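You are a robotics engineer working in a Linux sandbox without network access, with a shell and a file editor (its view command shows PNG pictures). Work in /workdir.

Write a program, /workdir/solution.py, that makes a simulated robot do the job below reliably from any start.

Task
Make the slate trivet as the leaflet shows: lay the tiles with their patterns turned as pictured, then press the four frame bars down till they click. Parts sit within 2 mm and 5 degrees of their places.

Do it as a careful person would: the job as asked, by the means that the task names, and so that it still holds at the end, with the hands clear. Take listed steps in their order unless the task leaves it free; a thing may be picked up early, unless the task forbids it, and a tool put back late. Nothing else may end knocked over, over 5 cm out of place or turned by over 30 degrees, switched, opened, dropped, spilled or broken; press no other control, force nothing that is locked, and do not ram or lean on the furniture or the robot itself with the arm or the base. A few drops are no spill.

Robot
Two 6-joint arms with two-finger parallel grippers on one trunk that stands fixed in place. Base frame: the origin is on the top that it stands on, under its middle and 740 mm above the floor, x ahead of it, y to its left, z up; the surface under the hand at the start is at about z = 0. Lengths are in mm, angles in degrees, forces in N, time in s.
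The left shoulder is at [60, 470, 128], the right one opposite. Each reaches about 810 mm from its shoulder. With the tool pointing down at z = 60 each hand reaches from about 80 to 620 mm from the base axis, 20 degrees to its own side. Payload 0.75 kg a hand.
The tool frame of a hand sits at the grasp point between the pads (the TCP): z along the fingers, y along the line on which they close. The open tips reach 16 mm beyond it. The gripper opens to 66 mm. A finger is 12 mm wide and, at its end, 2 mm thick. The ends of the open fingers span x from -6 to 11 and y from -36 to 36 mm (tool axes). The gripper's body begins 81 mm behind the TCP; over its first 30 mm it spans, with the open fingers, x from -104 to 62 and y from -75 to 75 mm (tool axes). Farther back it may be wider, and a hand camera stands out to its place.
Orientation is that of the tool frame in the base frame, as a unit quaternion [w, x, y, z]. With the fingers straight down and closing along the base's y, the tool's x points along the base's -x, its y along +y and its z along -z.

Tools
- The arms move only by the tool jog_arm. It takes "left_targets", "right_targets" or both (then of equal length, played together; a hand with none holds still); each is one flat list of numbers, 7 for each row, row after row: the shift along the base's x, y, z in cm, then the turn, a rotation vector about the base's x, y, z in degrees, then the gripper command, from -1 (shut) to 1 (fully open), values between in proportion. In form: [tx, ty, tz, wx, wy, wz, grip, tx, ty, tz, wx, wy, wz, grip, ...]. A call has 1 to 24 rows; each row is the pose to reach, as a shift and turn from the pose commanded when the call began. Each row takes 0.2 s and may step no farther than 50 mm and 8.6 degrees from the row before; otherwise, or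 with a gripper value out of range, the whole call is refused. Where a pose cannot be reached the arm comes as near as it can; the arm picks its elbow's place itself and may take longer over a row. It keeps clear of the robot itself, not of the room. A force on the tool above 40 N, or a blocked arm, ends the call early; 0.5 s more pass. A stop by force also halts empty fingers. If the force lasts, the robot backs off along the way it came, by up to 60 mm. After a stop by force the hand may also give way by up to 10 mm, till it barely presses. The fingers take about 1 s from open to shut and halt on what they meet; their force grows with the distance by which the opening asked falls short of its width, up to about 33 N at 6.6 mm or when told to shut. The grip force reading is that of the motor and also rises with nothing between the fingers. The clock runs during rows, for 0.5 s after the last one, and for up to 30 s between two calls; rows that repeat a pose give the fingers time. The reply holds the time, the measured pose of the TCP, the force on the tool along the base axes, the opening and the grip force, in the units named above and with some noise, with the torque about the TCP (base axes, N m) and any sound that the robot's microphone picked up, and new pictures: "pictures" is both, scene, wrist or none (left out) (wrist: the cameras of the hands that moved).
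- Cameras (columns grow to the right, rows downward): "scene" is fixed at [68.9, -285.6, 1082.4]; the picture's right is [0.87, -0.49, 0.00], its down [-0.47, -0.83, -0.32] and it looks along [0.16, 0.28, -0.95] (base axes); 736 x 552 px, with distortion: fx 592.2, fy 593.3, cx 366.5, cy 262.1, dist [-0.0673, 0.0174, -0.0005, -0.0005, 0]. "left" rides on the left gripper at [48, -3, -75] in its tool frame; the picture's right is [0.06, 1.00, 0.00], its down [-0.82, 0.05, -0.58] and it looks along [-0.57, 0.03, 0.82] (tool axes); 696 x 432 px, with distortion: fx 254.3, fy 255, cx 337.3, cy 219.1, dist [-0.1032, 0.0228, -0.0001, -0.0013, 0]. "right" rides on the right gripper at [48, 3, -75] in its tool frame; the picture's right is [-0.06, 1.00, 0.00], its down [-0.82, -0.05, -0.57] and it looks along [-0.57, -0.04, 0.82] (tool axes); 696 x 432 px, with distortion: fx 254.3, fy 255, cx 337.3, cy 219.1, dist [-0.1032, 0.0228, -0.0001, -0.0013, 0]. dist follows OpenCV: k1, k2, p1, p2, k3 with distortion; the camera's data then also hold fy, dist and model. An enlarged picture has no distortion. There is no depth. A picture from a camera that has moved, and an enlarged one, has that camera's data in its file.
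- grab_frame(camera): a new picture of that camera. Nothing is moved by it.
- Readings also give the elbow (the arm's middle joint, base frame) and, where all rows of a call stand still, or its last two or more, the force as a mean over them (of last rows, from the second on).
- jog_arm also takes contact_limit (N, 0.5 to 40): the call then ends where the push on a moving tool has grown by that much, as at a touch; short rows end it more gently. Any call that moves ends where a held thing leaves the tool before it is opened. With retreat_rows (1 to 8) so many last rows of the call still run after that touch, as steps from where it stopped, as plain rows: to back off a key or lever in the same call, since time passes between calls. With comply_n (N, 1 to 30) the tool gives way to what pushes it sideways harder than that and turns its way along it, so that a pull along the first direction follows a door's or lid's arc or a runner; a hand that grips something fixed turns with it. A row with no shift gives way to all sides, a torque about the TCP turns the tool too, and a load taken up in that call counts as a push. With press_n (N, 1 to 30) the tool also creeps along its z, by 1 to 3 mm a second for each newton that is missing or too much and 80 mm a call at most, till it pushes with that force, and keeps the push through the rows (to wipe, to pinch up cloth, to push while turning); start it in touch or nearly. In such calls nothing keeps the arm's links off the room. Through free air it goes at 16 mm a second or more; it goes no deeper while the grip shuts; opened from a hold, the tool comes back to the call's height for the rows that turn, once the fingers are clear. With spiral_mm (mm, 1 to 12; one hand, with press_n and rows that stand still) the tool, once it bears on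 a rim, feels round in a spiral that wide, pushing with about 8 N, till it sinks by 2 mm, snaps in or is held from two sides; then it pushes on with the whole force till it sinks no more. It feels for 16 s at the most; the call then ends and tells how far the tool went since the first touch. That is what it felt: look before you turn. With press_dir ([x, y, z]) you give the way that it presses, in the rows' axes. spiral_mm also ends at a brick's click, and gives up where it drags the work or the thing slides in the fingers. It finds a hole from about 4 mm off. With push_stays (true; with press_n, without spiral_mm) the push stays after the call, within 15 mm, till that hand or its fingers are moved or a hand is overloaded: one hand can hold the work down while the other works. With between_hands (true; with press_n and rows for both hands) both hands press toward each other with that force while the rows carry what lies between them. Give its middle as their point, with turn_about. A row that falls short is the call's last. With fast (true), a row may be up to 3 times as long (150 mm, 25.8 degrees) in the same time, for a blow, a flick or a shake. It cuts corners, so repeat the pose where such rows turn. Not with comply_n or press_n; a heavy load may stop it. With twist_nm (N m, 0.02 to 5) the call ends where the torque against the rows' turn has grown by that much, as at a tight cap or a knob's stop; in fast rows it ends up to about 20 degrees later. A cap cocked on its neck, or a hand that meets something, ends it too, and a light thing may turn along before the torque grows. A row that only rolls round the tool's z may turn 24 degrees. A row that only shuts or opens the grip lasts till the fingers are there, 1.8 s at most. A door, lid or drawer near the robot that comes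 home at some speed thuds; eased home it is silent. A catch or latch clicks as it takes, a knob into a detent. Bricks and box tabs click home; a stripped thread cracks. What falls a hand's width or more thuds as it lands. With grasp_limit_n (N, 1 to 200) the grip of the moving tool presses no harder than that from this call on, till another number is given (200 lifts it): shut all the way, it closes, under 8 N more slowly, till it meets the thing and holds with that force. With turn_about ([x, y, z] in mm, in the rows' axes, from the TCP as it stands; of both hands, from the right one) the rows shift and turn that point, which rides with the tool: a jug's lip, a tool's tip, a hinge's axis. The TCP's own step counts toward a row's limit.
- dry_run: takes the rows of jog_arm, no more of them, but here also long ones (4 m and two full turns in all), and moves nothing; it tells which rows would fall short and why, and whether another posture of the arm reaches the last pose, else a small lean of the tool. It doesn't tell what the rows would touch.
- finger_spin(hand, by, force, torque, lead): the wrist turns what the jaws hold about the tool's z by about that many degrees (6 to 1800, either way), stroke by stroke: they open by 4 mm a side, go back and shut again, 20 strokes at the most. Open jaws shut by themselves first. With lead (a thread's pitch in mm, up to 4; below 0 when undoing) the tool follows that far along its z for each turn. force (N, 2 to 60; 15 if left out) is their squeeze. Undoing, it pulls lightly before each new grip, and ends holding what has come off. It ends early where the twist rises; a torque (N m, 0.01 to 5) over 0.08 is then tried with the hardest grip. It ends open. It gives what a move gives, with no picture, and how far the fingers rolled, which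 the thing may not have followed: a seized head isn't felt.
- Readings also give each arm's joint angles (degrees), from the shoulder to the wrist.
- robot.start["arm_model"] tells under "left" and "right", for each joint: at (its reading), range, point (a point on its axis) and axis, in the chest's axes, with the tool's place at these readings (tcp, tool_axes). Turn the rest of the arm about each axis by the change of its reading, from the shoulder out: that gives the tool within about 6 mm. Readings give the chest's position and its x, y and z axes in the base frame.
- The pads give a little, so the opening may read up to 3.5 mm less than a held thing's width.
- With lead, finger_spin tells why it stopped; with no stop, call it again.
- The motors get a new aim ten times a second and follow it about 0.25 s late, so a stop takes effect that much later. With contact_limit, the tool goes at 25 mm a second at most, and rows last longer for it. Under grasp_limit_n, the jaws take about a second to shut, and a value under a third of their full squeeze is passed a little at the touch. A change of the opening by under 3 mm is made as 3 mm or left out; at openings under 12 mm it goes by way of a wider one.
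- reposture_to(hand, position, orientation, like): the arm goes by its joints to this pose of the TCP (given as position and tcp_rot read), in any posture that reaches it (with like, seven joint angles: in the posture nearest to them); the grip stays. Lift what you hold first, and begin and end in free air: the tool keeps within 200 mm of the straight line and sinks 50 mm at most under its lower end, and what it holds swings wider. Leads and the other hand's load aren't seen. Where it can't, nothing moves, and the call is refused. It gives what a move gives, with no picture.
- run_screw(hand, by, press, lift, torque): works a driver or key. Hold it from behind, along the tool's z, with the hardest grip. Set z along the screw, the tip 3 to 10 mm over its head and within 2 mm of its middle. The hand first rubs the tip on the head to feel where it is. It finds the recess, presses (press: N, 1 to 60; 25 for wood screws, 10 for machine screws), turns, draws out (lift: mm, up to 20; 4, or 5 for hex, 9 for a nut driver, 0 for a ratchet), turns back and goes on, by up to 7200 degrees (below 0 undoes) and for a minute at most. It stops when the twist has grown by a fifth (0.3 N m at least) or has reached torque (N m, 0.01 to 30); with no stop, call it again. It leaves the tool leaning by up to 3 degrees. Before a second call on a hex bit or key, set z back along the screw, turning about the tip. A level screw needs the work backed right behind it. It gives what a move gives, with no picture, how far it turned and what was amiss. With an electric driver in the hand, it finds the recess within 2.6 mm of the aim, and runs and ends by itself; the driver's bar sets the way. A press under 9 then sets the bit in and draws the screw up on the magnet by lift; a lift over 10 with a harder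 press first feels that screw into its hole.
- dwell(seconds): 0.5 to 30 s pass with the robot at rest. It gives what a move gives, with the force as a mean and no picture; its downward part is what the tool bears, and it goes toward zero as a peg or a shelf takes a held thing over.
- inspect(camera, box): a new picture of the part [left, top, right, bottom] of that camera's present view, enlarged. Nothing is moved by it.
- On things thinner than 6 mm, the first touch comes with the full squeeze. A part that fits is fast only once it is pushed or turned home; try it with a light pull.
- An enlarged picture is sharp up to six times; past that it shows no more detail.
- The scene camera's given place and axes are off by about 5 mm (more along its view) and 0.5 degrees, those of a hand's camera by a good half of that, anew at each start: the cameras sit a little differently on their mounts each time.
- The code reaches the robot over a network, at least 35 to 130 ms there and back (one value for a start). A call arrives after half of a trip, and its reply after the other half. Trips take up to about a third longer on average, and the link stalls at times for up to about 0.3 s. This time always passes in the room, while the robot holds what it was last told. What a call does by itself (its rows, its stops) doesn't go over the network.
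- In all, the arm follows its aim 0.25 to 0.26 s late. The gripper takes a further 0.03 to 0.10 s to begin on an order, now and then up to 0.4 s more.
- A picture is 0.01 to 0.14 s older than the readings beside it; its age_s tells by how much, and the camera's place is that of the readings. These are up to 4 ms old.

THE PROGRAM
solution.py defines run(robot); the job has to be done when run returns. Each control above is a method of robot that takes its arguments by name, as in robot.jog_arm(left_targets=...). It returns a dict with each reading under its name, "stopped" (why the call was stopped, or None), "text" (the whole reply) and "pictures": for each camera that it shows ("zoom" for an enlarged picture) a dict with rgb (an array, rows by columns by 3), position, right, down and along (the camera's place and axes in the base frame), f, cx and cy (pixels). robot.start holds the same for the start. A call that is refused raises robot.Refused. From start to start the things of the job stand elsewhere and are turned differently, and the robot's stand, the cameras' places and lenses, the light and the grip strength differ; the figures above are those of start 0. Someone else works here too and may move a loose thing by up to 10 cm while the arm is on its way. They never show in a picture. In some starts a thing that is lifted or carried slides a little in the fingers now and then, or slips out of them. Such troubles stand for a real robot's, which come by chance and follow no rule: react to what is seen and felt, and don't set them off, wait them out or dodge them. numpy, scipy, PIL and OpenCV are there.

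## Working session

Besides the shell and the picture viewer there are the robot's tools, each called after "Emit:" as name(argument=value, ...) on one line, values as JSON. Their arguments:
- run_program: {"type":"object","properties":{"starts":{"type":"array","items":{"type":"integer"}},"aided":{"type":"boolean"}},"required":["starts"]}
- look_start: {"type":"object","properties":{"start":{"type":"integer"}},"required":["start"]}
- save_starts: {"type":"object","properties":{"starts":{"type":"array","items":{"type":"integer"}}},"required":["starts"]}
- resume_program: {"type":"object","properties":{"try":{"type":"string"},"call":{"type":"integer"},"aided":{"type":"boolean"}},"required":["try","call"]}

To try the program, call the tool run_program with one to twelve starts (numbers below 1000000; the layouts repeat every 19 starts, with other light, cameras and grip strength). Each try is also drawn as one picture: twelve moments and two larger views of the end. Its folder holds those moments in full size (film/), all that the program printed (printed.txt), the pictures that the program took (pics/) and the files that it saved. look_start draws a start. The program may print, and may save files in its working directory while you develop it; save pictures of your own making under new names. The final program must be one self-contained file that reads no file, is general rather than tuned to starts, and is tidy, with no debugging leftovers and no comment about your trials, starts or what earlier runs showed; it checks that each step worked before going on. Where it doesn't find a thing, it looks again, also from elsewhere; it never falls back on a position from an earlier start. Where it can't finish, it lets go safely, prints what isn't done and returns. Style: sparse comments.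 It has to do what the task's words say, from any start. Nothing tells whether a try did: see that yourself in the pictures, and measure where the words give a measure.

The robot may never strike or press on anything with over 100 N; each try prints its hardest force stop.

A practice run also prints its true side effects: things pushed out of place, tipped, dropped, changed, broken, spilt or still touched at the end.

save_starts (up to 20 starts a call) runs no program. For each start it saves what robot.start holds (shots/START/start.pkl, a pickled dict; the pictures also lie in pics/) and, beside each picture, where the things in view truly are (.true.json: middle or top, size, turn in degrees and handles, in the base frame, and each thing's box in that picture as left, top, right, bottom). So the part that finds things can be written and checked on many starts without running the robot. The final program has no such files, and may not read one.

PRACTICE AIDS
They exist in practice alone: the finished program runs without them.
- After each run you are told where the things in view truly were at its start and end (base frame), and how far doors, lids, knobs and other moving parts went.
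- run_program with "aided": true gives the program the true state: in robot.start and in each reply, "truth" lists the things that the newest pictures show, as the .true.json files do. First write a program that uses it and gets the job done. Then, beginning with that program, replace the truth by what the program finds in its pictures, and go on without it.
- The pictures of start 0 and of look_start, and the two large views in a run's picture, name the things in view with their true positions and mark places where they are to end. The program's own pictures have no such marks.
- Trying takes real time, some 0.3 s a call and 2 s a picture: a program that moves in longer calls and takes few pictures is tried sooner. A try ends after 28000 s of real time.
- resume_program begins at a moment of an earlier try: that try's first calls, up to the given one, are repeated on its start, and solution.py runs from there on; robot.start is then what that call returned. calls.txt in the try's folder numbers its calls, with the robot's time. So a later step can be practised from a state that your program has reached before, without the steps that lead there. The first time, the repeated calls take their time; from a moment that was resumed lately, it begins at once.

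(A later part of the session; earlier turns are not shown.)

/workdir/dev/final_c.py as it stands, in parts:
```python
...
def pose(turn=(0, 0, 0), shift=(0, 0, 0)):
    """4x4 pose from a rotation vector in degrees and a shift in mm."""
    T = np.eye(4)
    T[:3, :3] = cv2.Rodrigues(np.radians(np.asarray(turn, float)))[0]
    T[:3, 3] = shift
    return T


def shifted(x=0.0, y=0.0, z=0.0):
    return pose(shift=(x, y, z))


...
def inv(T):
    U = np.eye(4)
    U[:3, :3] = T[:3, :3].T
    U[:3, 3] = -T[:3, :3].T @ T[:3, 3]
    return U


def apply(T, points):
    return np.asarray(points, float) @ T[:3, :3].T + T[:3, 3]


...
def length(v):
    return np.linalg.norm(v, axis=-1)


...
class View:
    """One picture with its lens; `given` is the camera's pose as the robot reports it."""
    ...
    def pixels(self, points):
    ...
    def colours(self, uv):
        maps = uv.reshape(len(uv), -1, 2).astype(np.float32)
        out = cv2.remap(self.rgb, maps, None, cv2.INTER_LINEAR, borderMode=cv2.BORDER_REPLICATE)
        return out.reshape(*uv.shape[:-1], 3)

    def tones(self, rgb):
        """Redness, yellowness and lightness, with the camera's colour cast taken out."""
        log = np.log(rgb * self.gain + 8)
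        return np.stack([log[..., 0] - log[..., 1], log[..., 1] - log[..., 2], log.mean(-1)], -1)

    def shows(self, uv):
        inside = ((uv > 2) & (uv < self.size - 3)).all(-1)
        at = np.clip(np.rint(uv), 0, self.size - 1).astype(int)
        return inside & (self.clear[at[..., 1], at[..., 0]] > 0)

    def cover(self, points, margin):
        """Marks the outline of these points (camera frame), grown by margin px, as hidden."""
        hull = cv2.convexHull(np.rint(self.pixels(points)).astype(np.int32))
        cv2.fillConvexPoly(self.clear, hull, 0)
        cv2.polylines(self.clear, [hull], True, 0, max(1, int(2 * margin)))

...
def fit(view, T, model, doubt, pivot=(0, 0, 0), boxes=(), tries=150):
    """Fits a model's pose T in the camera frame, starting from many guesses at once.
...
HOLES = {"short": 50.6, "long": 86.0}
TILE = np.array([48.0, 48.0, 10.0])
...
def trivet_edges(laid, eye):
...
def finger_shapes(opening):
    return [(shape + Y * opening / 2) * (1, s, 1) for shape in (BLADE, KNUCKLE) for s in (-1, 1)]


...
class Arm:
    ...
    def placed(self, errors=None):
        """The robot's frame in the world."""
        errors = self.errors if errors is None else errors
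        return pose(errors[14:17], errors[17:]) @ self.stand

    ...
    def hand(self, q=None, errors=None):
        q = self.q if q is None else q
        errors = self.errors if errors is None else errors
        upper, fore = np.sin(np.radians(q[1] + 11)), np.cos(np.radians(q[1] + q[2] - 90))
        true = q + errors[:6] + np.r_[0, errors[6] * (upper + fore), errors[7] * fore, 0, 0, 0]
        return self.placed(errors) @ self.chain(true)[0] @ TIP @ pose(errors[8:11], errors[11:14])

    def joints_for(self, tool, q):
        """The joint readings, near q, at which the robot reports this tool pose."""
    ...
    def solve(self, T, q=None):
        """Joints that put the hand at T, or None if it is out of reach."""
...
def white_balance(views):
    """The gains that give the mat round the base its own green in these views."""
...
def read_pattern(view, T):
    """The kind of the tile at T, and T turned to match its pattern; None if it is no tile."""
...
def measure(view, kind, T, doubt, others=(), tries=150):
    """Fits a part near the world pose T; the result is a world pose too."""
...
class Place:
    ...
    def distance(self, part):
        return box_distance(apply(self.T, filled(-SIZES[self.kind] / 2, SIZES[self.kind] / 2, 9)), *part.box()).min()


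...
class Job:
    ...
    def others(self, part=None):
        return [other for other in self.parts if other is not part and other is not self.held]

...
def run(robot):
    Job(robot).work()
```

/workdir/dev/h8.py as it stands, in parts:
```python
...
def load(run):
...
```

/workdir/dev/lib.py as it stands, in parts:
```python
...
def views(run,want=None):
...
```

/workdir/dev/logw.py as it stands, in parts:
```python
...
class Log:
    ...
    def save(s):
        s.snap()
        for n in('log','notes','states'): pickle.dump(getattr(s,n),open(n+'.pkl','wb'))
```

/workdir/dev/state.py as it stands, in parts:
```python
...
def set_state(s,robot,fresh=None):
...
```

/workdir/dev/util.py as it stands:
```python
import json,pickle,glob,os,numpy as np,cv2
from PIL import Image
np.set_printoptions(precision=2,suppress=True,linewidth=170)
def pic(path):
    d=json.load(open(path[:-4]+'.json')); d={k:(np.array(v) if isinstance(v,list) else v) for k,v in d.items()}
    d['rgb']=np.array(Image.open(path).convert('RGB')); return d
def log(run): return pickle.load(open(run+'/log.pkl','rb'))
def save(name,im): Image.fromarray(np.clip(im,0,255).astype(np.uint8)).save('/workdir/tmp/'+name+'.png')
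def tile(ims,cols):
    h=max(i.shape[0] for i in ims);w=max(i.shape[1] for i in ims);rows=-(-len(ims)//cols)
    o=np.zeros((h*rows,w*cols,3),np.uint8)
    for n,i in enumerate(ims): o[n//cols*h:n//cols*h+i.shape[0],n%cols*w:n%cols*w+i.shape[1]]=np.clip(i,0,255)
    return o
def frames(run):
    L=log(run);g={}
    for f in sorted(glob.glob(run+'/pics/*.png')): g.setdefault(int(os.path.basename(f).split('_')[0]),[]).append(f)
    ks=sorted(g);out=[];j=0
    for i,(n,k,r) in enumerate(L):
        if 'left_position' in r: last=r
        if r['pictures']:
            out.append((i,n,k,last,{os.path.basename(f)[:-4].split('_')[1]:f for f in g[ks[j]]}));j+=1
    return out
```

View /workdir/tmp/s127.png

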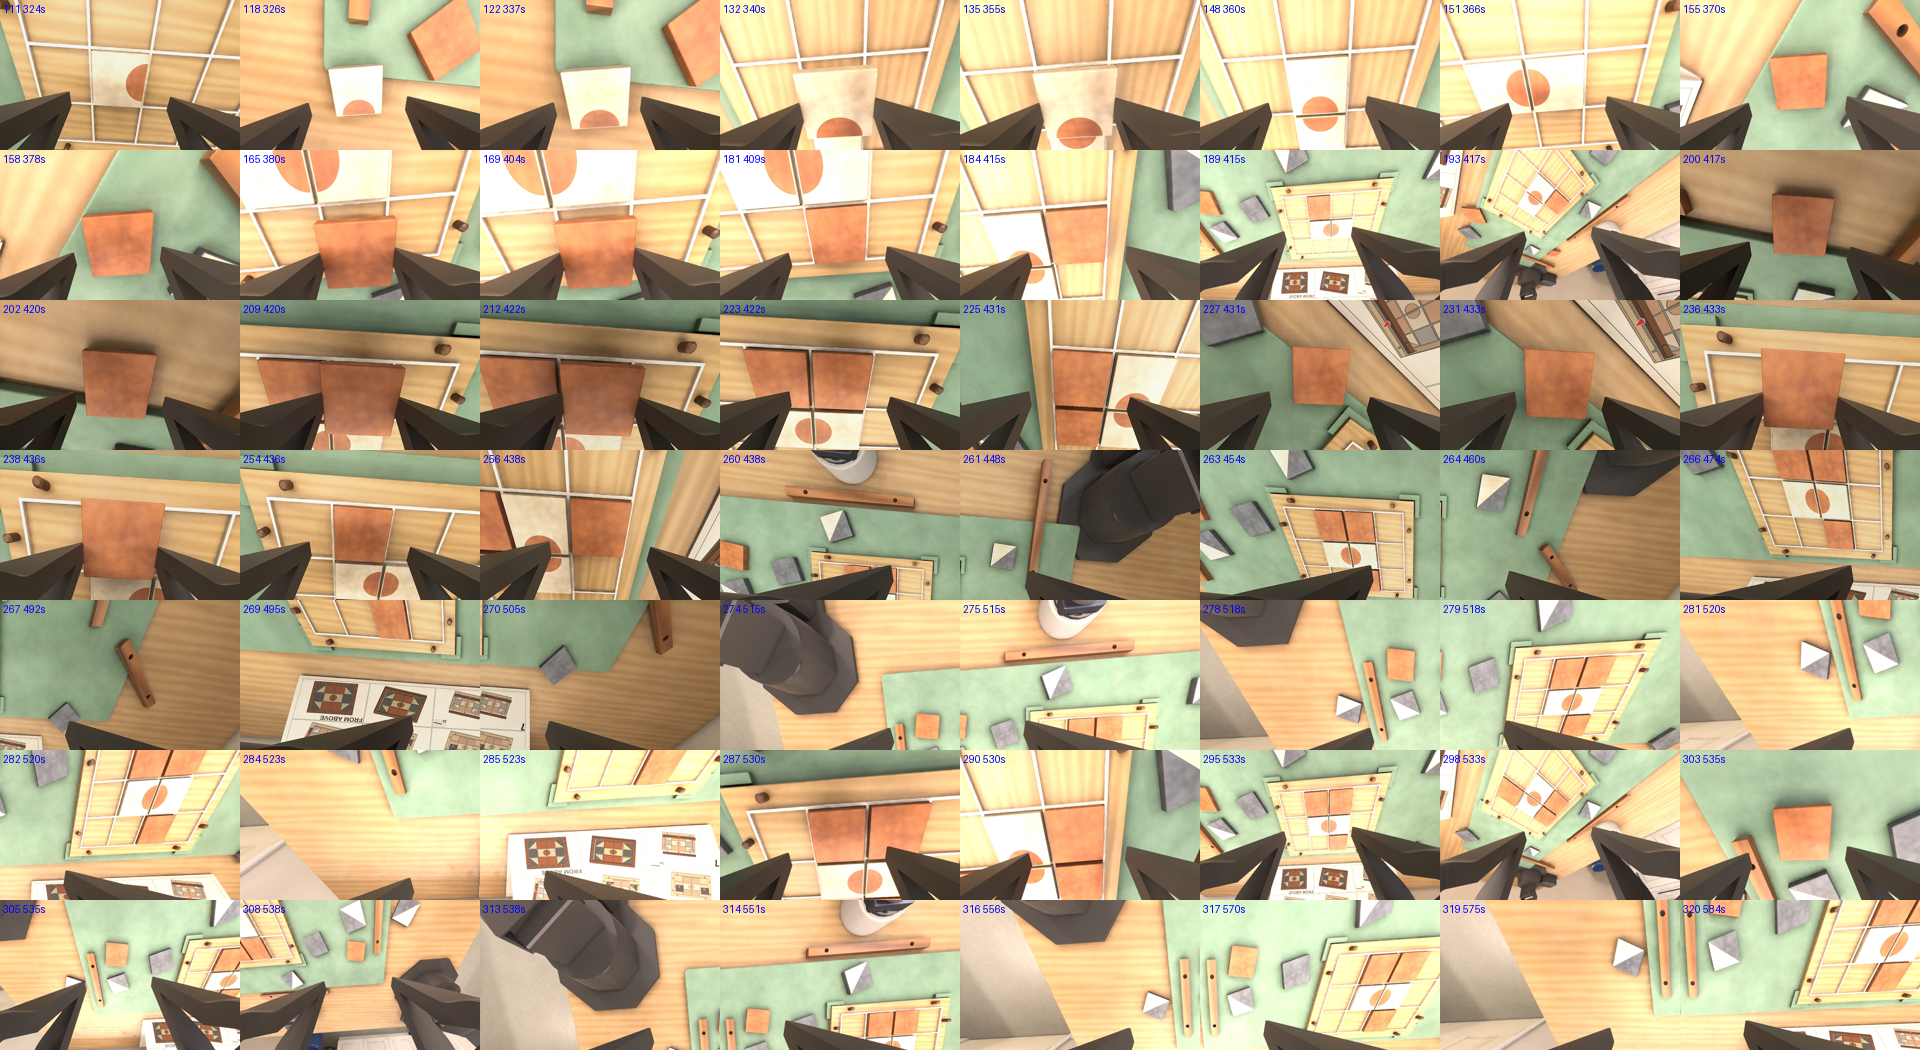

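```bash
cd /workdir/dev; sed -n 1,75p p2.py; cd /workdir/runs/034_start127; python3 - <<'E'
from PIL import Image
import numpy as np
for f,(x,y) in (('184',(150,85)),('290',(120,75)),('303',(122,82)),('181',(117,85)),('155',(118,82)),('278',(200,65)),('317',(42,62)),('305',(117,55)),('184',(130,40)),('278',(100,70)),('303',(120,20)),('184',(60,20))):
    im=np.array(Image.open(f'pics/{f}_zoom.png').convert('RGB').resize((240,150))).astype(float)
    r=7 if f not in('278','317','305') else 4
    p=im[y-r:y+r,x-r:x+r].reshape(-1,3);print(f,(x,y),np.percentile(p,(8,50,92),axis=0).round().tolist(),np.log((np.median(p,0)[:2]+8)/(np.median(p,0)[1:]+8)).round(2))
E
cd /workdir/runs/034_start120; python3 - <<'E'
import json,glob,re
from PIL import Image,ImageDraw
fs=[f for f in sorted(glob.glob('pics/*.png')) if not f.startswith('pics/000')]
sel=[f for f in fs if json.load(open(f[:-3]+'json'))['position'][1]<40 and json.load(open(f[:-3]+'json'))['position'][0]>350 and int(f[5:8])>400][:24]
W=Image.new('RGB',(6*320,4*200))
for k,f in enumerate(sel):
    im=Image.open(f).resize((320,200));ImageDraw.Draw(im).text((3,3),f'{f[5:8]}',fill=(0,0,255));W.paste(im,(k%6*320,k//6*200))
W.save('/workdir/tmp/s120.png')
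E
```

```text
# ---------------------------------------------------------------- edge fitting

class View:
    """One picture with its lens; `given` is the camera's pose as the robot reports it."""

    def __init__(self, picture):
        self.rgb = cv2.GaussianBlur(picture["rgb"].astype(np.float32), (0, 0), 0.7)
        self.size = np.array(self.rgb.shape[1::-1])
        self.focal = np.array([picture["f"], picture.get("fy", picture["f"])])
        self.centre = np.array([picture["cx"], picture["cy"]])
        self.dist = picture.get("dist")
        self.given = frame([picture[k] for k in ("right", "down", "along")], picture["position"])
        self.pose, self.q, self.gain = self.given, None, np.ones(3)
        self.clear = np.ones(self.rgb.shape[:2], np.uint8)

    def pixels(self, points):
        xy = np.clip(points[..., :2] / np.maximum(points[..., 2:], 1.0), -20, 20)
        if self.dist is not None:
            k1, k2, p1, p2, k3 = self.dist
            x, y = xy[..., 0], xy[..., 1]
            r = x * x + y * y
            g = 1 + r * (k1 + r * (k2 + r * k3))
            xy = np.stack([x * g + 2 * p1 * x * y + p2 * (r + 2 * x * x),
                           y * g + 2 * p2 * x * y + p1 * (r + 2 * y * y)], -1)
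        return np.clip(xy * self.focal + self.centre, -2e4, 2e4)

    def colours(self, uv):
        maps = uv.reshape(len(uv), -1, 2).astype(np.float32)
        out = cv2.remap(self.rgb, maps, None, cv2.INTER_LINEAR, borderMode=cv2.BORDER_REPLICATE)
        return out.reshape(*uv.shape[:-1], 3)

    def tones(self, rgb):
        """Redness, yellowness and lightness, with the camera's colour cast taken out."""
        log = np.log(rgb * self.gain + 8)
        return np.stack([log[..., 0] - log[..., 1], log[..., 1] - log[..., 2], log.mean(-1)], -1)

    def shows(self, uv):
        inside = ((uv > 2) & (uv < self.size - 3)).all(-1)
        at = np.clip(np.rint(uv), 0, self.size - 1).astype(int)
        return inside & (self.clear[at[..., 1], at[..., 0]] > 0)

    def cover(self, points, margin):
        """Marks the outline of these points (camera frame), grown by margin px, as hidden."""
        hull = cv2.convexHull(np.rint(self.pixels(points)).astype(np.int32))
        cv2.fillConvexPoly(self.clear, hull, 0)
        cv2.polylines(self.clear, [hull], True, 0, max(1, int(2 * margin)))

    def flat(self, xs, ys, z):
        """The plane at height z as seen from above: its colours, and where it shows."""
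        grid = np.stack([*np.meshgrid(xs, ys, indexing="ij"), np.full((len(xs), len(ys)), z)], -1)
        points = apply(inv(self.pose), grid)
        uv = self.pixels(points)
        return self.colours(uv), self.shows(uv) & (points[..., 2] > 0.4 * length(points))


ANY, DARK, LIGHT = np.zeros(3), np.full(3, -0.58), np.full(3, 0.58)
WHITE, WOOD = np.array([0.0, 0.35, 0.94]), np.array([0.9, -0.3, -0.3])


def edge(a, b, outward, step, colour=ANY, weight=1.0, plain=False):
    """Short pieces of the line a-b, with the colour's step inward and whether the inside is plain."""
    a, b = np.asarray(a, float), np.asarray(b, float)
    n = max(1, int(round(length(b - a) / step)))
    middles = a + (np.arange(n)[:, None] + 0.5) / n * (b - a)
    rest = np.r_[0.45 * (b - a) / n, outward, colour, weight, plain]
    return np.hstack([middles, np.tile(rest, (n, 1))])


def unhidden(points, boxes):
    """Which points the camera sees past the boxes, each given as (pose, size) in its frame."""
    seen = np.ones(len(points), bool)
    for T, size in boxes:
        start = inv(T)[:3, 3]
        ray = apply(inv(T), points - 0.5 * unit(points)) - start
184 (150, 85) [[225.0, 171.0, 122.0], [237.0, 183.0, 137.0], [255.0, 216.0, 193.0]] [0.25 0.28]
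290 (120, 75) [[254.0, 161.0, 114.0], [255.0, 167.0, 116.0], [255.0, 175.0, 121.0]] [0.41 0.34]
303 (122, 82) [[246.0, 151.0, 102.0], [255.0, 158.0, 108.0], [255.0, 164.0, 111.0]] [0.46 0.36]
181 (117, 85) [[250.0, 152.0, 106.0], [255.0, 161.0, 109.0], [255.0, 170.0, 114.0]] [0.44 0.37]
155 (118, 82) [[248.0, 151.0, 107.0], [255.0, 159.0, 110.0], [255.0, 167.0, 113.0]] [0.45 0.35]
278 (200, 65) [[254.0, 173.0, 118.0], [255.0, 180.0, 122.0], [255.0, 189.0, 128.0]] [0.33 0.37]
317 (42, 62) [[254.0, 198.0, 140.0], [255.0, 208.0, 145.0], [255.0, 219.0, 152.0]] [0.2  0.34]
305 (117, 55) [[254.0, 183.0, 127.0], [255.0, 191.0, 132.0], [255.0, 202.0, 138.0]] [0.28 0.35]
184 (130, 40) [[254.0, 223.0, 156.0], [255.0, 236.0, 168.0], [255.0, 252.0, 180.0]] [0.07 0.32]
278 (100, 70) [[254.0, 197.0, 135.0], [255.0, 207.0, 144.0], [255.0, 214.0, 153.0]] [0.2  0.34]
303 (120, 20) [[167.0, 190.0, 156.0], [169.0, 193.0, 158.0], [173.0, 197.0, 161.0]] [-0.13  0.19]
184 (60, 20) [[254.0, 254.0, 201.0], [255.0, 255.0, 205.0], [255.0, 255.0, 212.0]] [0.   0.21]
```

View /workdir/tmp/s120.png

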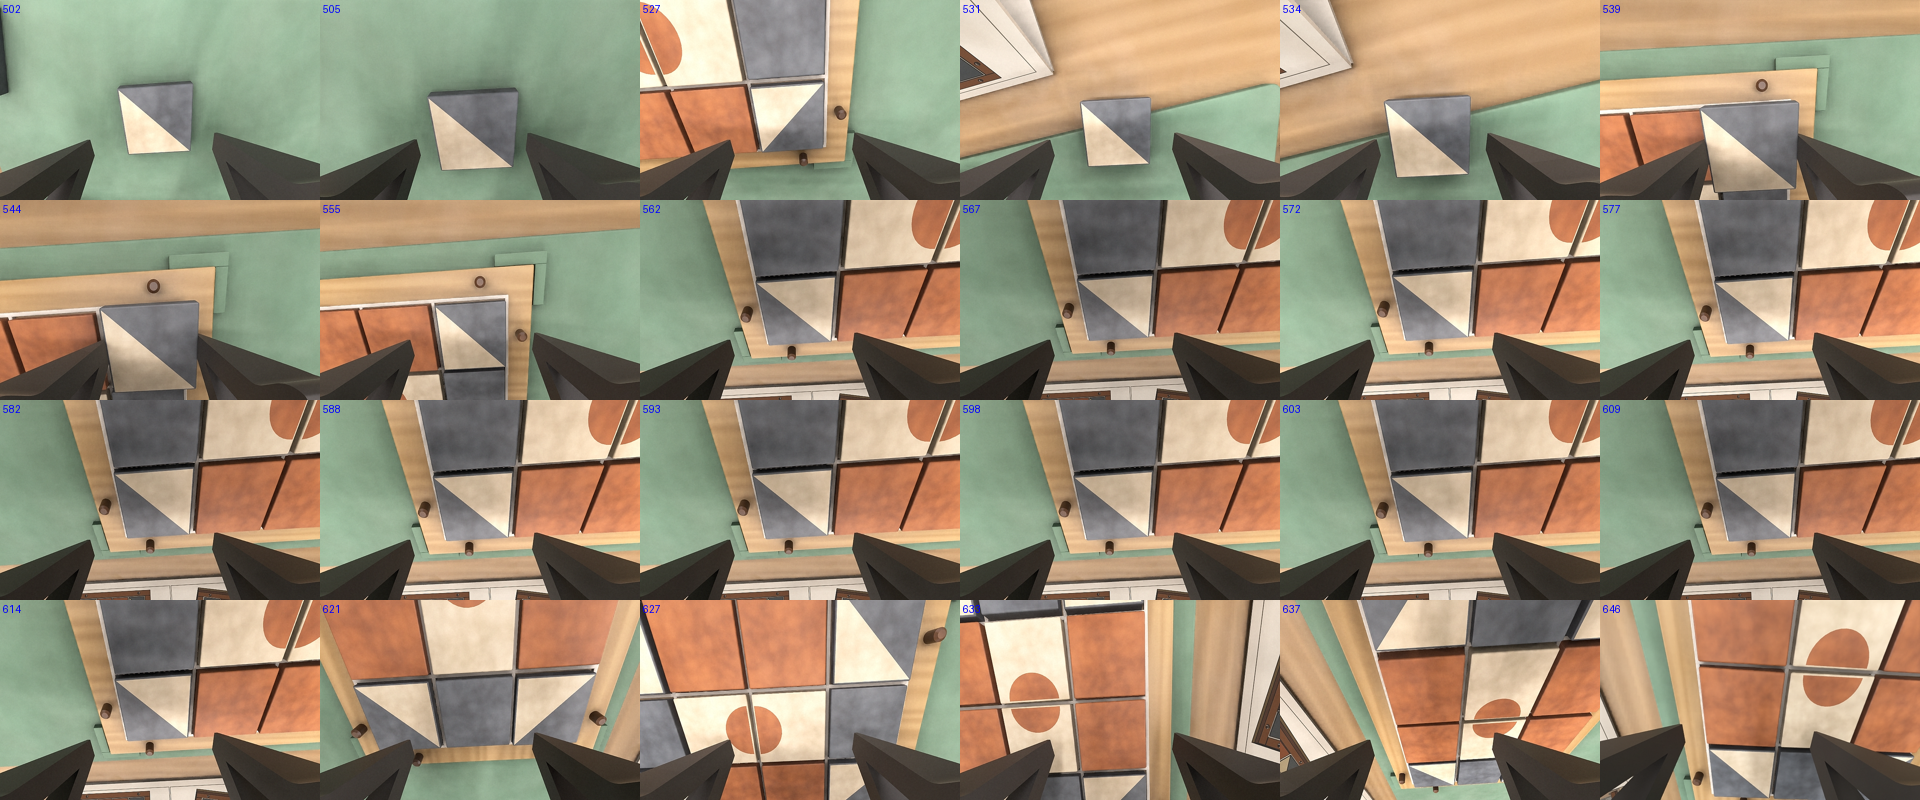

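Emit:
run_program(starts=[120,127])

```text
start 120: the program ran to its end; ended at 1554 s after 808 calls; force stops 0; side effects: none; picture: runs/035_start120/film.png
truly, at the start (base frame, mm): corner tile middle [373.0, 230.0, 17.0], turned 2.0 degrees; rust tile middle [172.0, 305.0, 11.0], turned -95.0 degrees; rust tile middle [293.0, -212.0, 17.0], turned -88.0 degrees; corner tile middle [488.0, -195.0, 17.0], turned 79.0 degrees; gray tile middle [453.0, 312.0, 17.0], turned -87.0 degrees; half sun tile middle [492.0, -307.0, 17.0], turned -9.0 degrees; half sun tile middle [198.0, 89.0, 17.0], turned 142.0 degrees; gray tile middle [293.0, -130.0, 17.0], turned -93.0 degrees; corner tile middle [366.0, -163.0, 17.0], turned 11.0 degrees; rust tile middle [482.0, 246.0, 17.0], turned 91.0 degrees; rust tile middle [453.0, -130.0, 17.0], turned -91.0 degrees; corner tile middle [352.0, 306.0, 17.0], turned -117.0 degrees; long frame bar middle [242.0, 344.0, 18.0], turned 89.0 degrees; long frame bar middle [181.0, -141.0, 8.0], turned -90.0 degrees; short frame bar middle [365.0, 425.0, 16.0], turned -39.0 degrees; short frame bar middle [389.0, -383.0, 8.0], turned 133.0 degrees
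truly, at the end (base frame, mm): corner tile middle [330.0, 127.0, 27.0], turned -90.0 degrees; rust tile middle [329.0, 77.0, 27.0], turned -90.0 degrees; rust tile middle [432.0, 25.0, 27.0], turned -90.0 degrees; corner tile middle [432.0, -27.0, 27.0], turned 90.0 degrees; gray tile middle [380.0, 128.0, 27.0], turned -90.0 degrees; half sun tile middle [381.0, 77.0, 27.0], turned -90.0 degrees; half sun tile middle [381.0, 25.0, 27.0], turned 90.0 degrees; gray tile middle [382.0, -26.0, 27.0], turned -90.0 degrees; corner tile middle [330.0, -26.0, 27.0], turned 0.0 degrees; rust tile middle [432.0, 76.0, 27.0], turned 90.0 degrees; rust tile middle [330.0, 24.0, 27.0], turned -90.0 degrees; corner tile middle [432.0, 128.0, 27.0], turned -180.0 degrees; long frame bar middle [294.0, 51.0, 28.0], turned 90.0 degrees; long frame bar middle [468.0, 51.0, 28.0], turned -90.0 degrees; short frame bar middle [381.0, 164.0, 28.0], turned -90.0 degrees; short frame bar middle [381.0, -62.0, 28.0], turned -90.0 degrees

start 127: the program ran to its end; ended at 1777 s after 924 calls; force stops 0; side effects: none; picture: runs/035_start127/film.png
truly, at the start (base frame, mm): corner tile middle [135.0, -20.0, 17.0], turned -160.0 degrees; rust tile middle [73.0, 224.0, 11.0], turned -172.0 degrees; rust tile middle [205.0, -227.0, 17.0], turned 171.0 degrees; corner tile middle [283.0, -352.0, 5.0], turned 155.0 degrees; gray tile middle [389.0, 311.0, 17.0], turned -131.0 degrees; half sun tile middle [410.0, -281.0, 13.0], turned 10.0 degrees; half sun tile middle [288.0, 243.0, 17.0], turned -103.0 degrees; gray tile middle [228.0, -124.0, 17.0], turned 106.0 degrees; corner tile middle [278.0, -227.0, 17.0], turned -74.0 degrees; rust tile middle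 [390.0, 219.0, 17.0], turned 123.0 degrees; rust tile middle [360.0, -207.0, 17.0], turned 41.0 degrees; corner tile middle [170.0, 258.0, 17.0], turned 176.0 degrees; long frame bar middle [112.0, 323.0, 18.0], turned 0.0 degrees; long frame bar middle [76.0, 4.0, 6.0], turned -90.0 degrees; short frame bar middle [303.0, 432.0, 16.0], turned 140.0 degrees; short frame bar middle [275.0, -285.0, 18.0], turned -90.0 degrees
truly, at the end (base frame, mm): corner tile middle [334.0, -26.0, 27.0], turned 90.0 degrees; rust tile middle [231.0, 76.0, 27.0], turned 180.0 degrees; rust tile middle [334.0, 25.0, 27.0], turned 90.0 degrees; corner tile middle [231.0, 127.0, 27.0], turned -90.0 degrees; gray tile middle [282.0, 128.0, 27.0], turned -179.0 degrees; half sun tile middle [282.0, 25.0, 27.0], turned 89.0 degrees; half sun tile middle [282.0, 76.0, 27.0], turned -90.0 degrees; gray tile middle [282.0, -27.0, 27.0], turned 90.0 degrees; corner tile middle [231.0, -26.0, 27.0], turned 0.0 degrees; rust tile middle [333.0, 76.0, 27.0], turned 90.0 degrees; rust tile middle [231.0, 24.0, 27.0], turned 90.0 degrees; corner tile middle [333.0, 128.0, 27.0], turned -179.0 degrees; long frame bar middle [195.0, 51.0, 28.0], turned -90.0 degrees; long frame bar middle [369.0, 51.0, 28.0], turned -90.0 degrees; short frame bar middle [282.0, 164.0, 28.0], turned 90.0 degrees; short frame bar middle [282.0, -62.0, 28.0], turned -90.0 degrees
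Setback: a laid tile is not to be seen.
Setback: the right arm was stopped: stopped in row 16 (right hand): the held thing left the tool; the commanded pose is now the measured one.
Setback: a laid tile is not to be seen.
Setback: the left arm was stopped: stopped in row 5 (left hand): the held thing left the tool; the commanded pose is now the measured one.
```

```bash
cd /workdir/dev; cp final_c.py ../solution.py; sed -n 75,168p p2.py; grep -n -B7 "TROUBLE a laid" ../runs/035_start127/say.txt | cut -c1-170; grep -n "survey\|errors\|found again" ../runs/035_start127/say.txt | cut -c1-150;  grep -n "part corner" ../runs/035_start120/say.txt | awk '{printf "%s %s %s | ",$1,$4,$5}'
```

```text
        ray = apply(inv(T), points - 0.5 * unit(points)) - start
        ray[abs(ray) < 1e-9] = 1e-9
        half = size / 2 + 0.6 * (X + Y)
        a, b = (-half - start) / ray, (half - start) / ray
        near, far = np.minimum(a, b).max(1), np.maximum(a, b).min(1)
        seen &= ~((near < far) & (near < 1) & (far > 0))
    return seen


def edge_peaks(view, middle, span, normal, colour, plain, reach, count):
    """Offsets along each normal, and strengths, of the sharpest colour steps within reach."""
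    offsets = np.arange(-np.ceil(reach.max()) - 2, np.ceil(reach.max()) + 2.1)
    line = middle[:, None] + offsets[:, None] * normal[:, None]
    strip = line[:, None] + np.linspace(-1, 1, 7)[:, None, None] * span[:, None, None]
    profile = view.colours(strip).mean(1)
    step = profile[:, :-2] - profile[:, 2:]
    signed = (step * colour[:, None]).sum(2)
    slope = np.where(colour.any(1)[:, None], signed, length(step))
    level = profile[:, 1:-1].mean(2)
    slope = slope * (130 / (level + 30)) ** 0.5
    a, b, c = slope[:, :-2], slope[:, 1:-1], slope[:, 2:]
    where = offsets[2:-2] + 0.5 * (a - c) / np.minimum(a - 2 * b + c, -1e-6)
    peak = (b >= a) & (b > c) & (abs(where) <= reach[:, None]) & view.shows(line[:, 2:-2])
    height = np.where(peak, np.maximum(b - 4, 0), 0)
    best = np.argsort(-height, 1)[:, :count]
    height = np.take_along_axis(height, best, 1)
    where = np.clip(np.take_along_axis(where, best, 1), -999, 999)
    spots = middle[:, None, None] + (where[..., None] - (3, 7, 11))[..., None] * normal[:, None, None]
    sideways = np.linspace(-1, 1, 3)[:, None, None, None] * span[:, None, None, None]
    inside = view.colours(spots[:, None] + sideways).mean(1)
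    patchy = length(inside[:, :, 1:] - inside[:, :, :1]).max(2) * plain[:, None]
    return where, height / (height + 14) * (0.35 + 0.65 / (1 + (patchy / 20) ** 4))


class Fit:
    """A fitted pose, the share of its edges that the picture bears out, and its spread."""

    def __init__(self, T, support=0.0, pieces=0, spread=None, score=0.0):
        self.T, self.support, self.pieces, self.score = T, support, pieces, score
        self.spread = np.full(6, 99.0) if spread is None else spread


def fit(view, T, model, doubt, pivot=(0, 0, 0), boxes=(), tries=150):
    """Fits a model's pose T in the camera frame, starting from many guesses at once.

    model(eye) gives the edges seen from eye. doubt is the spread of T: turns about the
    pivot and shifts, in the model's axes. boxes (camera frame) may hide edges.
    """
    doubt = np.asarray(doubt, float)
    rng = np.random.default_rng(0)
    moved, result = np.zeros(6), Fit(T)
    for scale, starts in ((1.0, tries), (0.25, tries // 4), (0.0, 1)):
        now = T @ about(pivot, moved[:3], moved[3:])
        pieces = model(inv(now)[:3, 3])
        points = apply(now, pieces[:, :3])
        middle = view.pixels(points)
        span = view.pixels(apply(now, pieces[:, :3] + pieces[:, 3:6])) - middle
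        keep = (points[:, 2] > 25) & (length(span) > 0.8) & unhidden(points, boxes)
        keep &= view.shows(middle + span) & view.shows(middle - span)
        if keep.sum() < 8:
            return Fit(now)
        pieces, middle, span = pieces[keep], middle[keep], span[keep]
        normal = unit(span) @ np.array([[0.0, 1.0], [-1.0, 0.0]])
        outward = view.pixels(apply(now, pieces[:, :3] + 0.5 * pieces[:, 6:9])) - middle
        normal *= np.where((normal * outward).sum(1) < 0, -1, 1)[:, None]
        J = np.stack([((view.pixels(apply(T @ about(pivot, d[:3], d[3:]), pieces[:, :3])) - middle)
                       * normal).sum(1) / 0.01 for d in moved + 0.01 * np.eye(6)], 1)
        sway = np.minimum(scale * length(J * doubt), 28.0)
        where, strength = edge_peaks(view, middle, span, normal, pieces[:, 9:12], pieces[:, 13],
                                     2.5 * sway + 3.0, 6 if scale else 2)
        weight = pieces[:, 12]
        guesses = rng.normal(size=(starts, 6)) * doubt * scale
        guesses[0] = 0
        widths = np.geomspace(np.full(len(J), 0.8), 0.8 + 0.45 * sway, 12 if scale else 5)[::-1]
        for width in widths:
            miss = where - (guesses @ J.T)[..., None]
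            near = strength * np.exp(-0.5 * (miss / width[:, None]) ** 2)
            share = near / (near.sum(2, keepdims=True) + 0.15)
            trust = share.sum(2) * weight / width ** 2
            pull = (share * miss).sum(2) * weight / width ** 2
            stiffness = np.einsum("sn,ni,nj->sij", trust, J, J, optimize=True) + np.diag(doubt ** -2.0)
            push = pull @ J - (guesses + moved) / doubt ** 2
            guesses = guesses + np.linalg.solve(stiffness, push[..., None])[..., 0]
        miss = where - (guesses @ J.T)[..., None]
        near = (strength * np.exp(-0.5 * (miss / (1.0 + 0.04 * sway[:, None])) ** 2)).max(2)
        scores = (np.log1p(near / 0.15) - 0.7) @ weight - 0.5 * (((guesses + moved) / doubt) ** 2).sum(1)
        best = scores.argmax()
        moved = moved + guesses[best]
        result = Fit(T @ about(pivot, moved[:3], moved[3:]),
                     (near[best] > 0.15) @ weight / weight.sum(), len(J),
                     np.sqrt(np.diag(np.linalg.inv(stiffness[best]))), scores[best])
        result.dbg = (pieces, middle, normal, where, strength, miss[best], near[best])  # DEV
    return result

68-[142]   slid [-3.13  2.46  0.13  0.29 -1.15  0.8 ] [ -3.8 -13.7   6.2]
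69-[143]   slid [0. 1.] 2 [-2.77  2.36  0.03  0.26  0.35  0.62] [-0.2 -3.7  3.6]
70-[144]   relaxed [-2.66  2.25  0.16  0.28  0.4   0.47] [-0.8  1.5  6.3]
71-[148]   base 0.97 114 [-0.05  0.24 -0.04  0.19 -1.12 -0.47] [0.1  0.13 0.04 0.1  0.11 0.1 ]
72-[148]   part rust 1.0 37 [ 0.69  0.44 -0.1   0.94  0.32  0.37] [0.53 1.04 0.26 0.07 0.12 0.29]
73-[148]   part rust 1.0 37 [ 0.83  0.42 -0.11  0.95  0.32  0.38] [0.54 1.12 0.27 0.07 0.12 0.3 ]
74-[148]   part rust 1.0 37 [ 0.86  0.43 -0.12  0.95  0.32  0.38] [0.54 1.14 0.27 0.07 0.12 0.3 ]
75:[148] TROUBLE a laid tile is not to be seen
--
303-[565]   relaxed [ 0.18 -3.02  0.06  0.27 -1.19  1.66] [ 1.2  2.9 -1.4]
304-[569]   base 0.9 155 [-0.28 -0.23  0.02  0.53  0.    0.23] [0.2  0.19 0.05 0.19 0.16 0.15]
305-[569]   part rust 1.0 37 [-2.65 -0.25 -0.06  0.53 -0.23  0.08] [1.33 0.77 0.25 0.09 0.08 0.32]
306-[573]   base 0.97 86 [ 0.07  0.29  0.07  0.84 -0.56 -0.29] [0.24 0.36 0.04 0.31 0.2  0.49]
307-[573]   part rust 0.97 37 [ 1.29  1.84 -0.13  0.31 -0.25 -0.27] [0.74 1.42 0.25 0.08 0.09 0.33]
308-[573]   part rust 0.97 37 [ 2.02  0.05  0.17  0.09 -0.24 -0.33] [0.77 1.46 0.26 0.08 0.09 0.34]
309-[573]   part rust 1.0 37 [ 2.19 -0.34  0.11  0.06 -0.23 -0.33] [0.77 1.52 0.26 0.08 0.09 0.34]
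310:[573] TROUBLE a laid tile is not to be seen
8:[20] errors [-0.07  0.93 -1.41 -0.26 -0.92  0.18 -0.16 -0.22 -0.14  0.11 -0.    0.13 -0.54  0.86 -0.01  0.02  0.26 -9.56  5.43  0.02] [-291.32  -49.
14:[35] errors [ 1.07  0.37 -0.19 -4.31 -1.89  1.23  0.07  0.03 -0.03  0.03 -0.02 -1.01  1.08  1.43 -0.03 -0.02  0.29 -7.74  5.42  0.53] [-289.46  -50
15:[62] survey 15 Counter({'rust': 1})
129:[248] survey 16 Counter()
137:[258] found again rust [-142.25 -293.2    -4.78] [-65.65 -13.74] 0 21
140:[296] survey 15 Counter({'rust': 1})
143:[329] survey 16 Counter()
212:[433] found again corner [-49.65 -90.81  11.81] [ 4.96 -9.73] 9 29
313:[608] survey 16 Counter()
364:[656] found again short [ 18.34 382.3   -6.38] [-2.28 -1.82] 8 67
213:[373] 0.95 50 | 214:[375] 0.98 50 | 229:[396] 0.99 50 | 231:[398] 0.99 50 | 234:[401] 1.0 50 | 235:[404] 0.98 50 | 256:[432] 0.98 50 | 258:[434] 0.98 50 | 263:[443] 1.0 50 | 265:[445] 0.99 50 | 268:[450] 0.98 50 | 269:[453] 0.98 50 | 282:[472] 1.0 50 | 284:[474] 1.0 50 | 287:[479] 0.98 50 | 288:[482] 1.0 50 | 304:[509] 0.99 50 | 306:[513] 0.97 50 | 445:[763] 0.98 41 | 447:[768] 1.0 50 | 455:[775] 0.98 41 | 457:[780] 0.96 50 | 470:[791] 0.98 50 | 472:[793] 0.98 50 | 480:[799] 1.0 50 | 482:[801] 1.0 50 | 
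```

```bash
cd /workdir/dev; grep "errors" -A1 ../runs/035_start127/say.txt | grep -o "\[[0-9. ]*\]$"; grep "errors" -A1 ../runs/035_start120/say.txt | grep -o "\[[0-9. ]*\]$"; ls ../runs/034_start120/pics/5[4-7]*.png | xargs -n1 basename | tr '\n' ' '; cat > i7.py <<'E'
from lib import *
S=pickle.load(open('/workdir/runs/035_start120/states.pkl','rb'));ks=sorted(S)
j=set_state(S[ks[-1]],None);arm=j.arms[1];print(arm.gain)
laid=[p for p in j.parts if p.kind not in HOLES]
for n in ('555','557','560','562','567'):
    f=f'/workdir/runs/034_start120/pics/{n}_zoom.png'
    if not os.path.exists(f): continue
    v=View(pic(f));v.gain=arm.gain
    q=arm.joints_for(v.given@inv(arm.mount),arm.solve(arm.placed()@v.given@inv(arm.eye)))
    for _ in range(3): q=arm.joints_for(v.given@inv(arm.mount),q)
    v.pose=arm.hand(q)@arm.eye
    for g in finger_shapes(66): v.cover(apply(inv(arm.eye),g),0.012*v.focal[0])
    boxes=[(inv(v.pose)@p.T,p.size) for p in laid]
    b=fit(v,inv(v.pose),lambda e:trivet_edges(laid,e),(1,1,1,3,3,3),arm.hand(q)[:3,3],boxes,300)
    v.pose=inv(b.T)
    part=[p for p in laid if length(p.T[:2,3]-(52,-78))<5][0]
    fo=measure(v,'corner',part.T,(2.5,2.5,2,2,2,1.5),[p for p in laid if p is not part])
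    r=read_pattern(v,fo.T)
    print(n,b.support,b.pieces,fo.support,fo.pieces,r and r[0],v.pose[:3,3])
    x, y = (a.ravel() for a in np.meshgrid(*[np.linspace(-20, 20, 17)] * 2))
    uv = v.pixels(apply(inv(v.pose) @ fo.T, np.stack([x, y, 0 * x + TILE[2] / 2], 1)))
    t,s=v.tones(v.colours(uv)),v.shows(uv)
    print('  ',np.percentile(t[s&(x+y>4)],(15,50,85),axis=0).T.ravel(),np.percentile(t[s&(x+y<-4)],(15,50,85),axis=0).T.ravel())
E
python3 i7.py
```

```text
[0.96 1.   1.05]
[0.08 0.12 0.03 0.04 0.05 0.09]
[0.93 1.   1.03]
[1.   1.   0.98]
[0.08 0.1  0.03 0.05 0.05 0.12]
[0.98 1.   0.99]
544_zoom.png 555_zoom.png 559_zoom.png 562_zoom.png 565_zoom.png 567_zoom.png 570_zoom.png 572_zoom.png 575_zoom.png 577_zoom.png [0.98 1.   0.99]
555 0.9868073878627966 135 1.0000000000000002 50 None [ 88.55 -85.66 145.74]
   [0.09 0.1  0.1  0.15 0.17 0.17 5.11 5.18 5.38] [-0.01 -0.    0.   -0.02 -0.02 -0.01  4.71  4.89  4.98]
562 0.9784366576819404 144 0.9916067146282973 43 None [-15.88 -76.14 127.8 ]
   [0.09 0.1  0.1  0.15 0.16 0.17 5.14 5.18 5.28] [-0.    0.    0.01 -0.02 -0.01 -0.01  4.69  4.93  5.03]
567 0.9792207792207791 151 1.0 43 None [-18.47 -76.67 134.88]
   [0.08 0.1  0.1  0.15 0.16 0.16 5.09 5.15 5.28] [-0.    0.    0.01 -0.02 -0.01 -0.01  4.67  4.86  4.95]
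```

```bash
cd /workdir/dev; sed -n 129,150p ../runs/035_start127/say.txt | cut -c1-160; cat > i8.py <<'E'
from lib import *
S=pickle.load(open('/workdir/runs/035_start127/states.pkl','rb'))
V=views('/workdir/runs/035_start127')
ims=[]
for v in V:
    if v.n['index'] in (148,573) or 248<v.n['index']<260:
        j=set_state(S[v.n['index']],None)
        print(v.n['index'],v.n['tag'],v.gain)
        ims.append(cv2.resize(np.clip(v.rgb,0,255).astype(np.uint8),(400,250)))
        for p in j.parts:
            if p.kind=='rust':
                fo=measure(v,'rust',p.T,(3,3,3,4,4,3))
                if fo.support<0.7: continue
                x, y = (a.ravel() for a in np.meshgrid(*[np.linspace(-20, 20, 17)] * 2))
                uv = v.pixels(apply(inv(v.pose) @ fo.T, np.stack([x, y, 0 * x + TILE[2] / 2], 1)))
                c=v.colours(uv);t,s=v.tones(c),v.shows(uv)
                r=read_pattern(v,fo.T)
                print('  ',p.T[:2,3],round(fo.support,2),r and r[0],np.percentile(t[s],(8,50,92),axis=0).T.ravel(),np.median(c[s],0))
Image.fromarray(np.hstack(ims)).save('/workdir/tmp/s127.png')
E
python3 i8.py
```

```text
[248] survey 16 Counter()
[250]   base 0.99 142 [-0.03 -0.04 -0.12 -0.31 -0.12 -0.05] [0.12 0.14 0.05 0.1  0.15 0.15]
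[250]   part rust 0.98 37 [-1.19  0.88 -0.3  -1.05 -2.64 -5.91] [1.07 0.55 0.27 0.12 0.08 0.32]
[252]   base 0.97 120 [ 0.09  0.06 -0.09 -0.1   0.2   0.18] [0.19 0.17 0.05 0.17 0.14 0.13]
[252]   part rust 1.0 37 [-0.57  0.13 -0.38  0.19 -0.17  0.43] [0.54 1.06 0.26 0.07 0.11 0.3 ]
[252] SEAT rust [-52. -26.] [ 0.25  0.36 -0.06] [ 0.4  -0.48  0.33] [0.37 0.58 0.08 0.28]
[252] TAKE rust right 4.9 [ -76.59 -279.46   -6.76] 1 grasp [-15.69   0.   179.32] [0.  0.  0.5] 59.0 to [ 52. -26.   5.] True
[255]   part rust 0.06 37 [-0.67  0.46 -1.85 -4.27  0.81  0.96] [3.74 3.99 1.99 1.26 4.   2.87]
[258] found again rust [-142.25 -293.2    -4.78] [-65.65 -13.74] 0 21
[258] TAKE rust right 5.0 [-142.25 -293.2    -4.78] 0 grasp [-15.69   0.   179.32] [0.  0.  0.5] 59.0 to [ 52. -26.   5.] True
[262]   part rust 1.0 28 [0.74 0.04 0.23 0.32 1.88 2.05] [1.55 1.04 0.26 0.11 0.08 0.38]
[296] survey 15 Counter({'rust': 1})
[298]   base 1.0 228 [-0.04  0.12 -0.01  0.75  0.09  1.17] [0.12 0.15 0.04 0.39 0.39 0.15]
[301]   base 0.97 258 [-0.16  0.    0.03  1.06 -0.38  1.95] [0.16 0.18 0.05 0.66 0.64 0.22]
[329] survey 16 Counter()
[329] TAKE gray right 0.5 [ -51.58 -175.58   -5.44] 2 grasp [ 0.  0. 90.] [0. 0. 0.] 59.0 to [  0. -78.   5.] True
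[332]   part gray 1.0 37 [ 1.32 -1.12 -0.02 -0.85  1.74  0.78] [0.6  1.27 0.29 0.08 0.12 0.34]
[334]   part gray 1.0 37 [ 0.34 -0.47  0.1  -0.1   0.2   0.08] [0.41 0.78 0.23 0.06 0.1  0.22]
[337]   grasp [-0.   -0.19  0.09  0.99  0.17  0.6 ] [-0.3 -0.6 -0.2]
[338]   width 47.0 [ 0.15 -0.16  0.1   0.96  0.3   0.68] [-0.1 -0.6 -0.3]
[341]   hold 0.96 29 [ 0.07  0.61 -0.26 -1.07 -0.11  0.41] [0.33 0.34 0.18 0.08 0.1  0.2 ] 47.0
[341]   base 0.99 80 [ 0.62  0.05 -0.02 -0.01 -1.18  0.18] [0.3  0.15 0.04 0.23 0.15 0.1 ]
148 check [0.93 1.   1.03]
   [-52. -26.] 1.0 None [0.18 0.3  0.42 0.33 0.35 0.37 5.09 5.2  5.26] [254.72 174.82 120.23]
250 check [0.93 1.   1.03]
   [51.58 25.73] 0.81 None [0.26 0.29 0.32 0.28 0.3  0.32 5.19 5.21 5.22] [253.49 175.28 125.61]
   [-51.8   26.24] 0.99 rust [0.31 0.39 0.42 0.29 0.33 0.36 4.98 5.1  5.2 ] [247.98 153.03 104.3 ]
   [-51.75 -26.52] 1.0 rust [0.27 0.39 0.43 0.27 0.3  0.38 4.88 5.01 5.23] [222.9  137.07  95.87]
252 check [0.93 1.   1.03]
   [-51.8   26.24] 1.0 None [0.26 0.32 0.4  0.32 0.34 0.36 5.13 5.18 5.22] [254.79 170.17 115.65]
   [-51.6  -26.48] 1.0 rust [0.27 0.33 0.38 0.3  0.33 0.35 5.15 5.18 5.21] [254.78 169.04 117.1 ]
255 pick [0.93 1.   1.03]
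258 again [0.93 1.   1.03]
   [51.58 25.73] 0.84 None [0.24 0.31 0.35 0.35 0.37 0.39 5.14 5.17 5.22] [254.53 172.55 113.77]
   [-51.6  -26.48] 0.99 None [0.24 0.3  0.36 0.33 0.35 0.37 5.15 5.19 5.23] [254.71 174.2  117.  ]
   [-142.25 -293.2 ] 1.0 rust [0.3  0.37 0.41 0.32 0.34 0.37 5.1  5.14 5.19] [254.57 161.94 109.1 ]
573 check [0.93 1.   1.03]
   [51.58 25.73] 1.0 None [0.19 0.29 0.42 0.3  0.33 0.35 5.1  5.2  5.26] [254.75 175.37 122.94]
   [ 52.53 -26.23] 1.0 None [0.23 0.36 0.43 0.31 0.33 0.37 5.   5.15 5.24] [254.56 163.34 112.75]
```

View /workdir/tmp/s127.png

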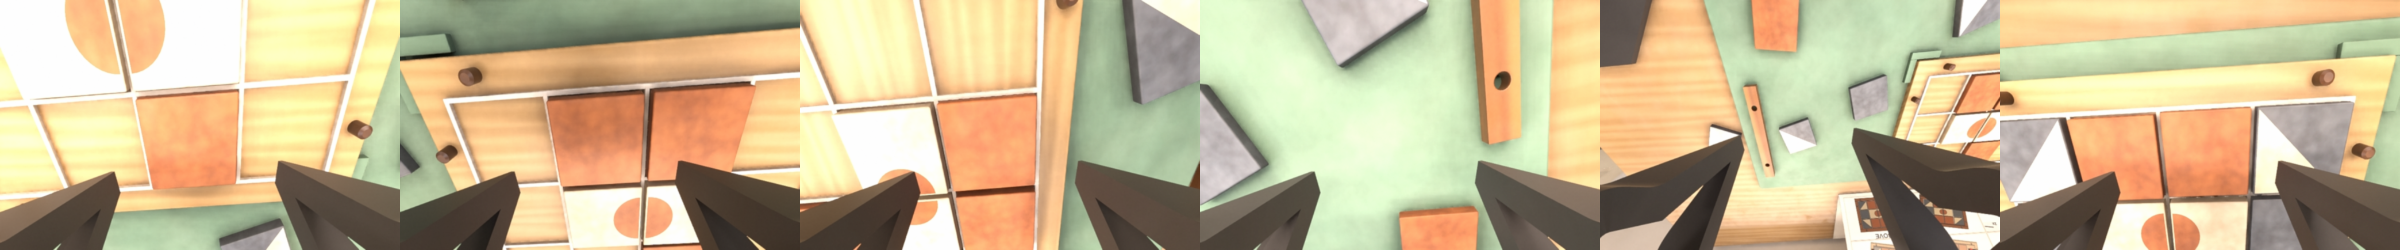

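```bash
cd /workdir/dev; cat > i9.py <<'E'
from lib import *
from multiprocessing import Pool
x, y = (a.ravel() for a in np.meshgrid(*[np.linspace(-20, 20, 17)] * 2))
def one(run):
    out=[]
    try:
        S=pickle.load(open(run+'/states.pkl','rb'));V=views(run,('check','pick','survey'))
    except Exception as e: return []
    if not V: return []
    gains={}
    for side in ('left','right'):
        C=[v for v in views(run,('calib',)) if v.n['side']==side]
        if len(C)<3: return []
        for v in C: v.gain=np.ones(3)
        gains[side]=white_balance(C[1:])
    for v in V:
        k=v.n['index']
        if k+1 not in S: continue
        try: j=set_state(S[k+1],None)
        except Exception: continue
        if v.n['tag']=='check':
            laid=[p for p in j.parts if p.place]
            b=fit(v,inv(v.pose),lambda e:trivet_edges(laid,e),(.5,.5,.5,2,2,2),(0,0,0),[(inv(v.pose)@p.T,p.size) for p in j.parts],30)
            if b.support<.8: continue
            v.pose=inv(b.T)
        def rec(kind,T):
            uv=v.pixels(apply(inv(v.pose)@T,np.stack([x,y,0*x+5],1)));s=v.shows(uv)
            if s.mean()>.8: out.append((run[-14:],k,v.n['tag'],kind,v.colours(uv).astype(np.float16),s,gains[v.n['side']],T[:2,3]))
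        for p in j.parts:
            if p.kind in HOLES or p is j.held: continue
            c=apply(inv(v.pose),p.T[:3,3])
            if c[2]<30 or not v.shows(v.pixels(c[None])).all(): continue
            if (hash((k,p.kind))%3 and p.place): continue
            fo=measure(v,p.kind,p.T,(2,2,2,3,3,2),j.others(p),30)
            if fo.support>.9 and fo.pieces>25: rec(p.kind,fo.T)
        if v.n['tag']=='check':
            for pl in j.places[:12]:
                if all(pl.distance(p)>2 for p in j.parts): rec('empty',shifted(z=-7)@pl.T)
    return out
runs=[r for r in sorted(glob.glob('/workdir/runs/0*')) if os.path.exists(r+'/states.pkl') and os.path.exists(r+'/notes.pkl') and int(r[14:17])>=22]
print(len(runs))
with Pool(2) as P: D=sum(P.map(one,runs,1),[])
pickle.dump(D,open('/workdir/tmp/tiles.pkl','wb'));print(Counter(d[3] for d in D),len({d[0] for d in D}))
E
time OMP_NUM_THREADS=1 timeout 570 python3 i9.py
```

```text
35
Counter({'rust': 1307, 'corner': 1256, 'empty': 787, 'sun': 740, 'gray': 669}) 27
real	2m7.134s
user	3m57.833s
sys	0m5.388s
```

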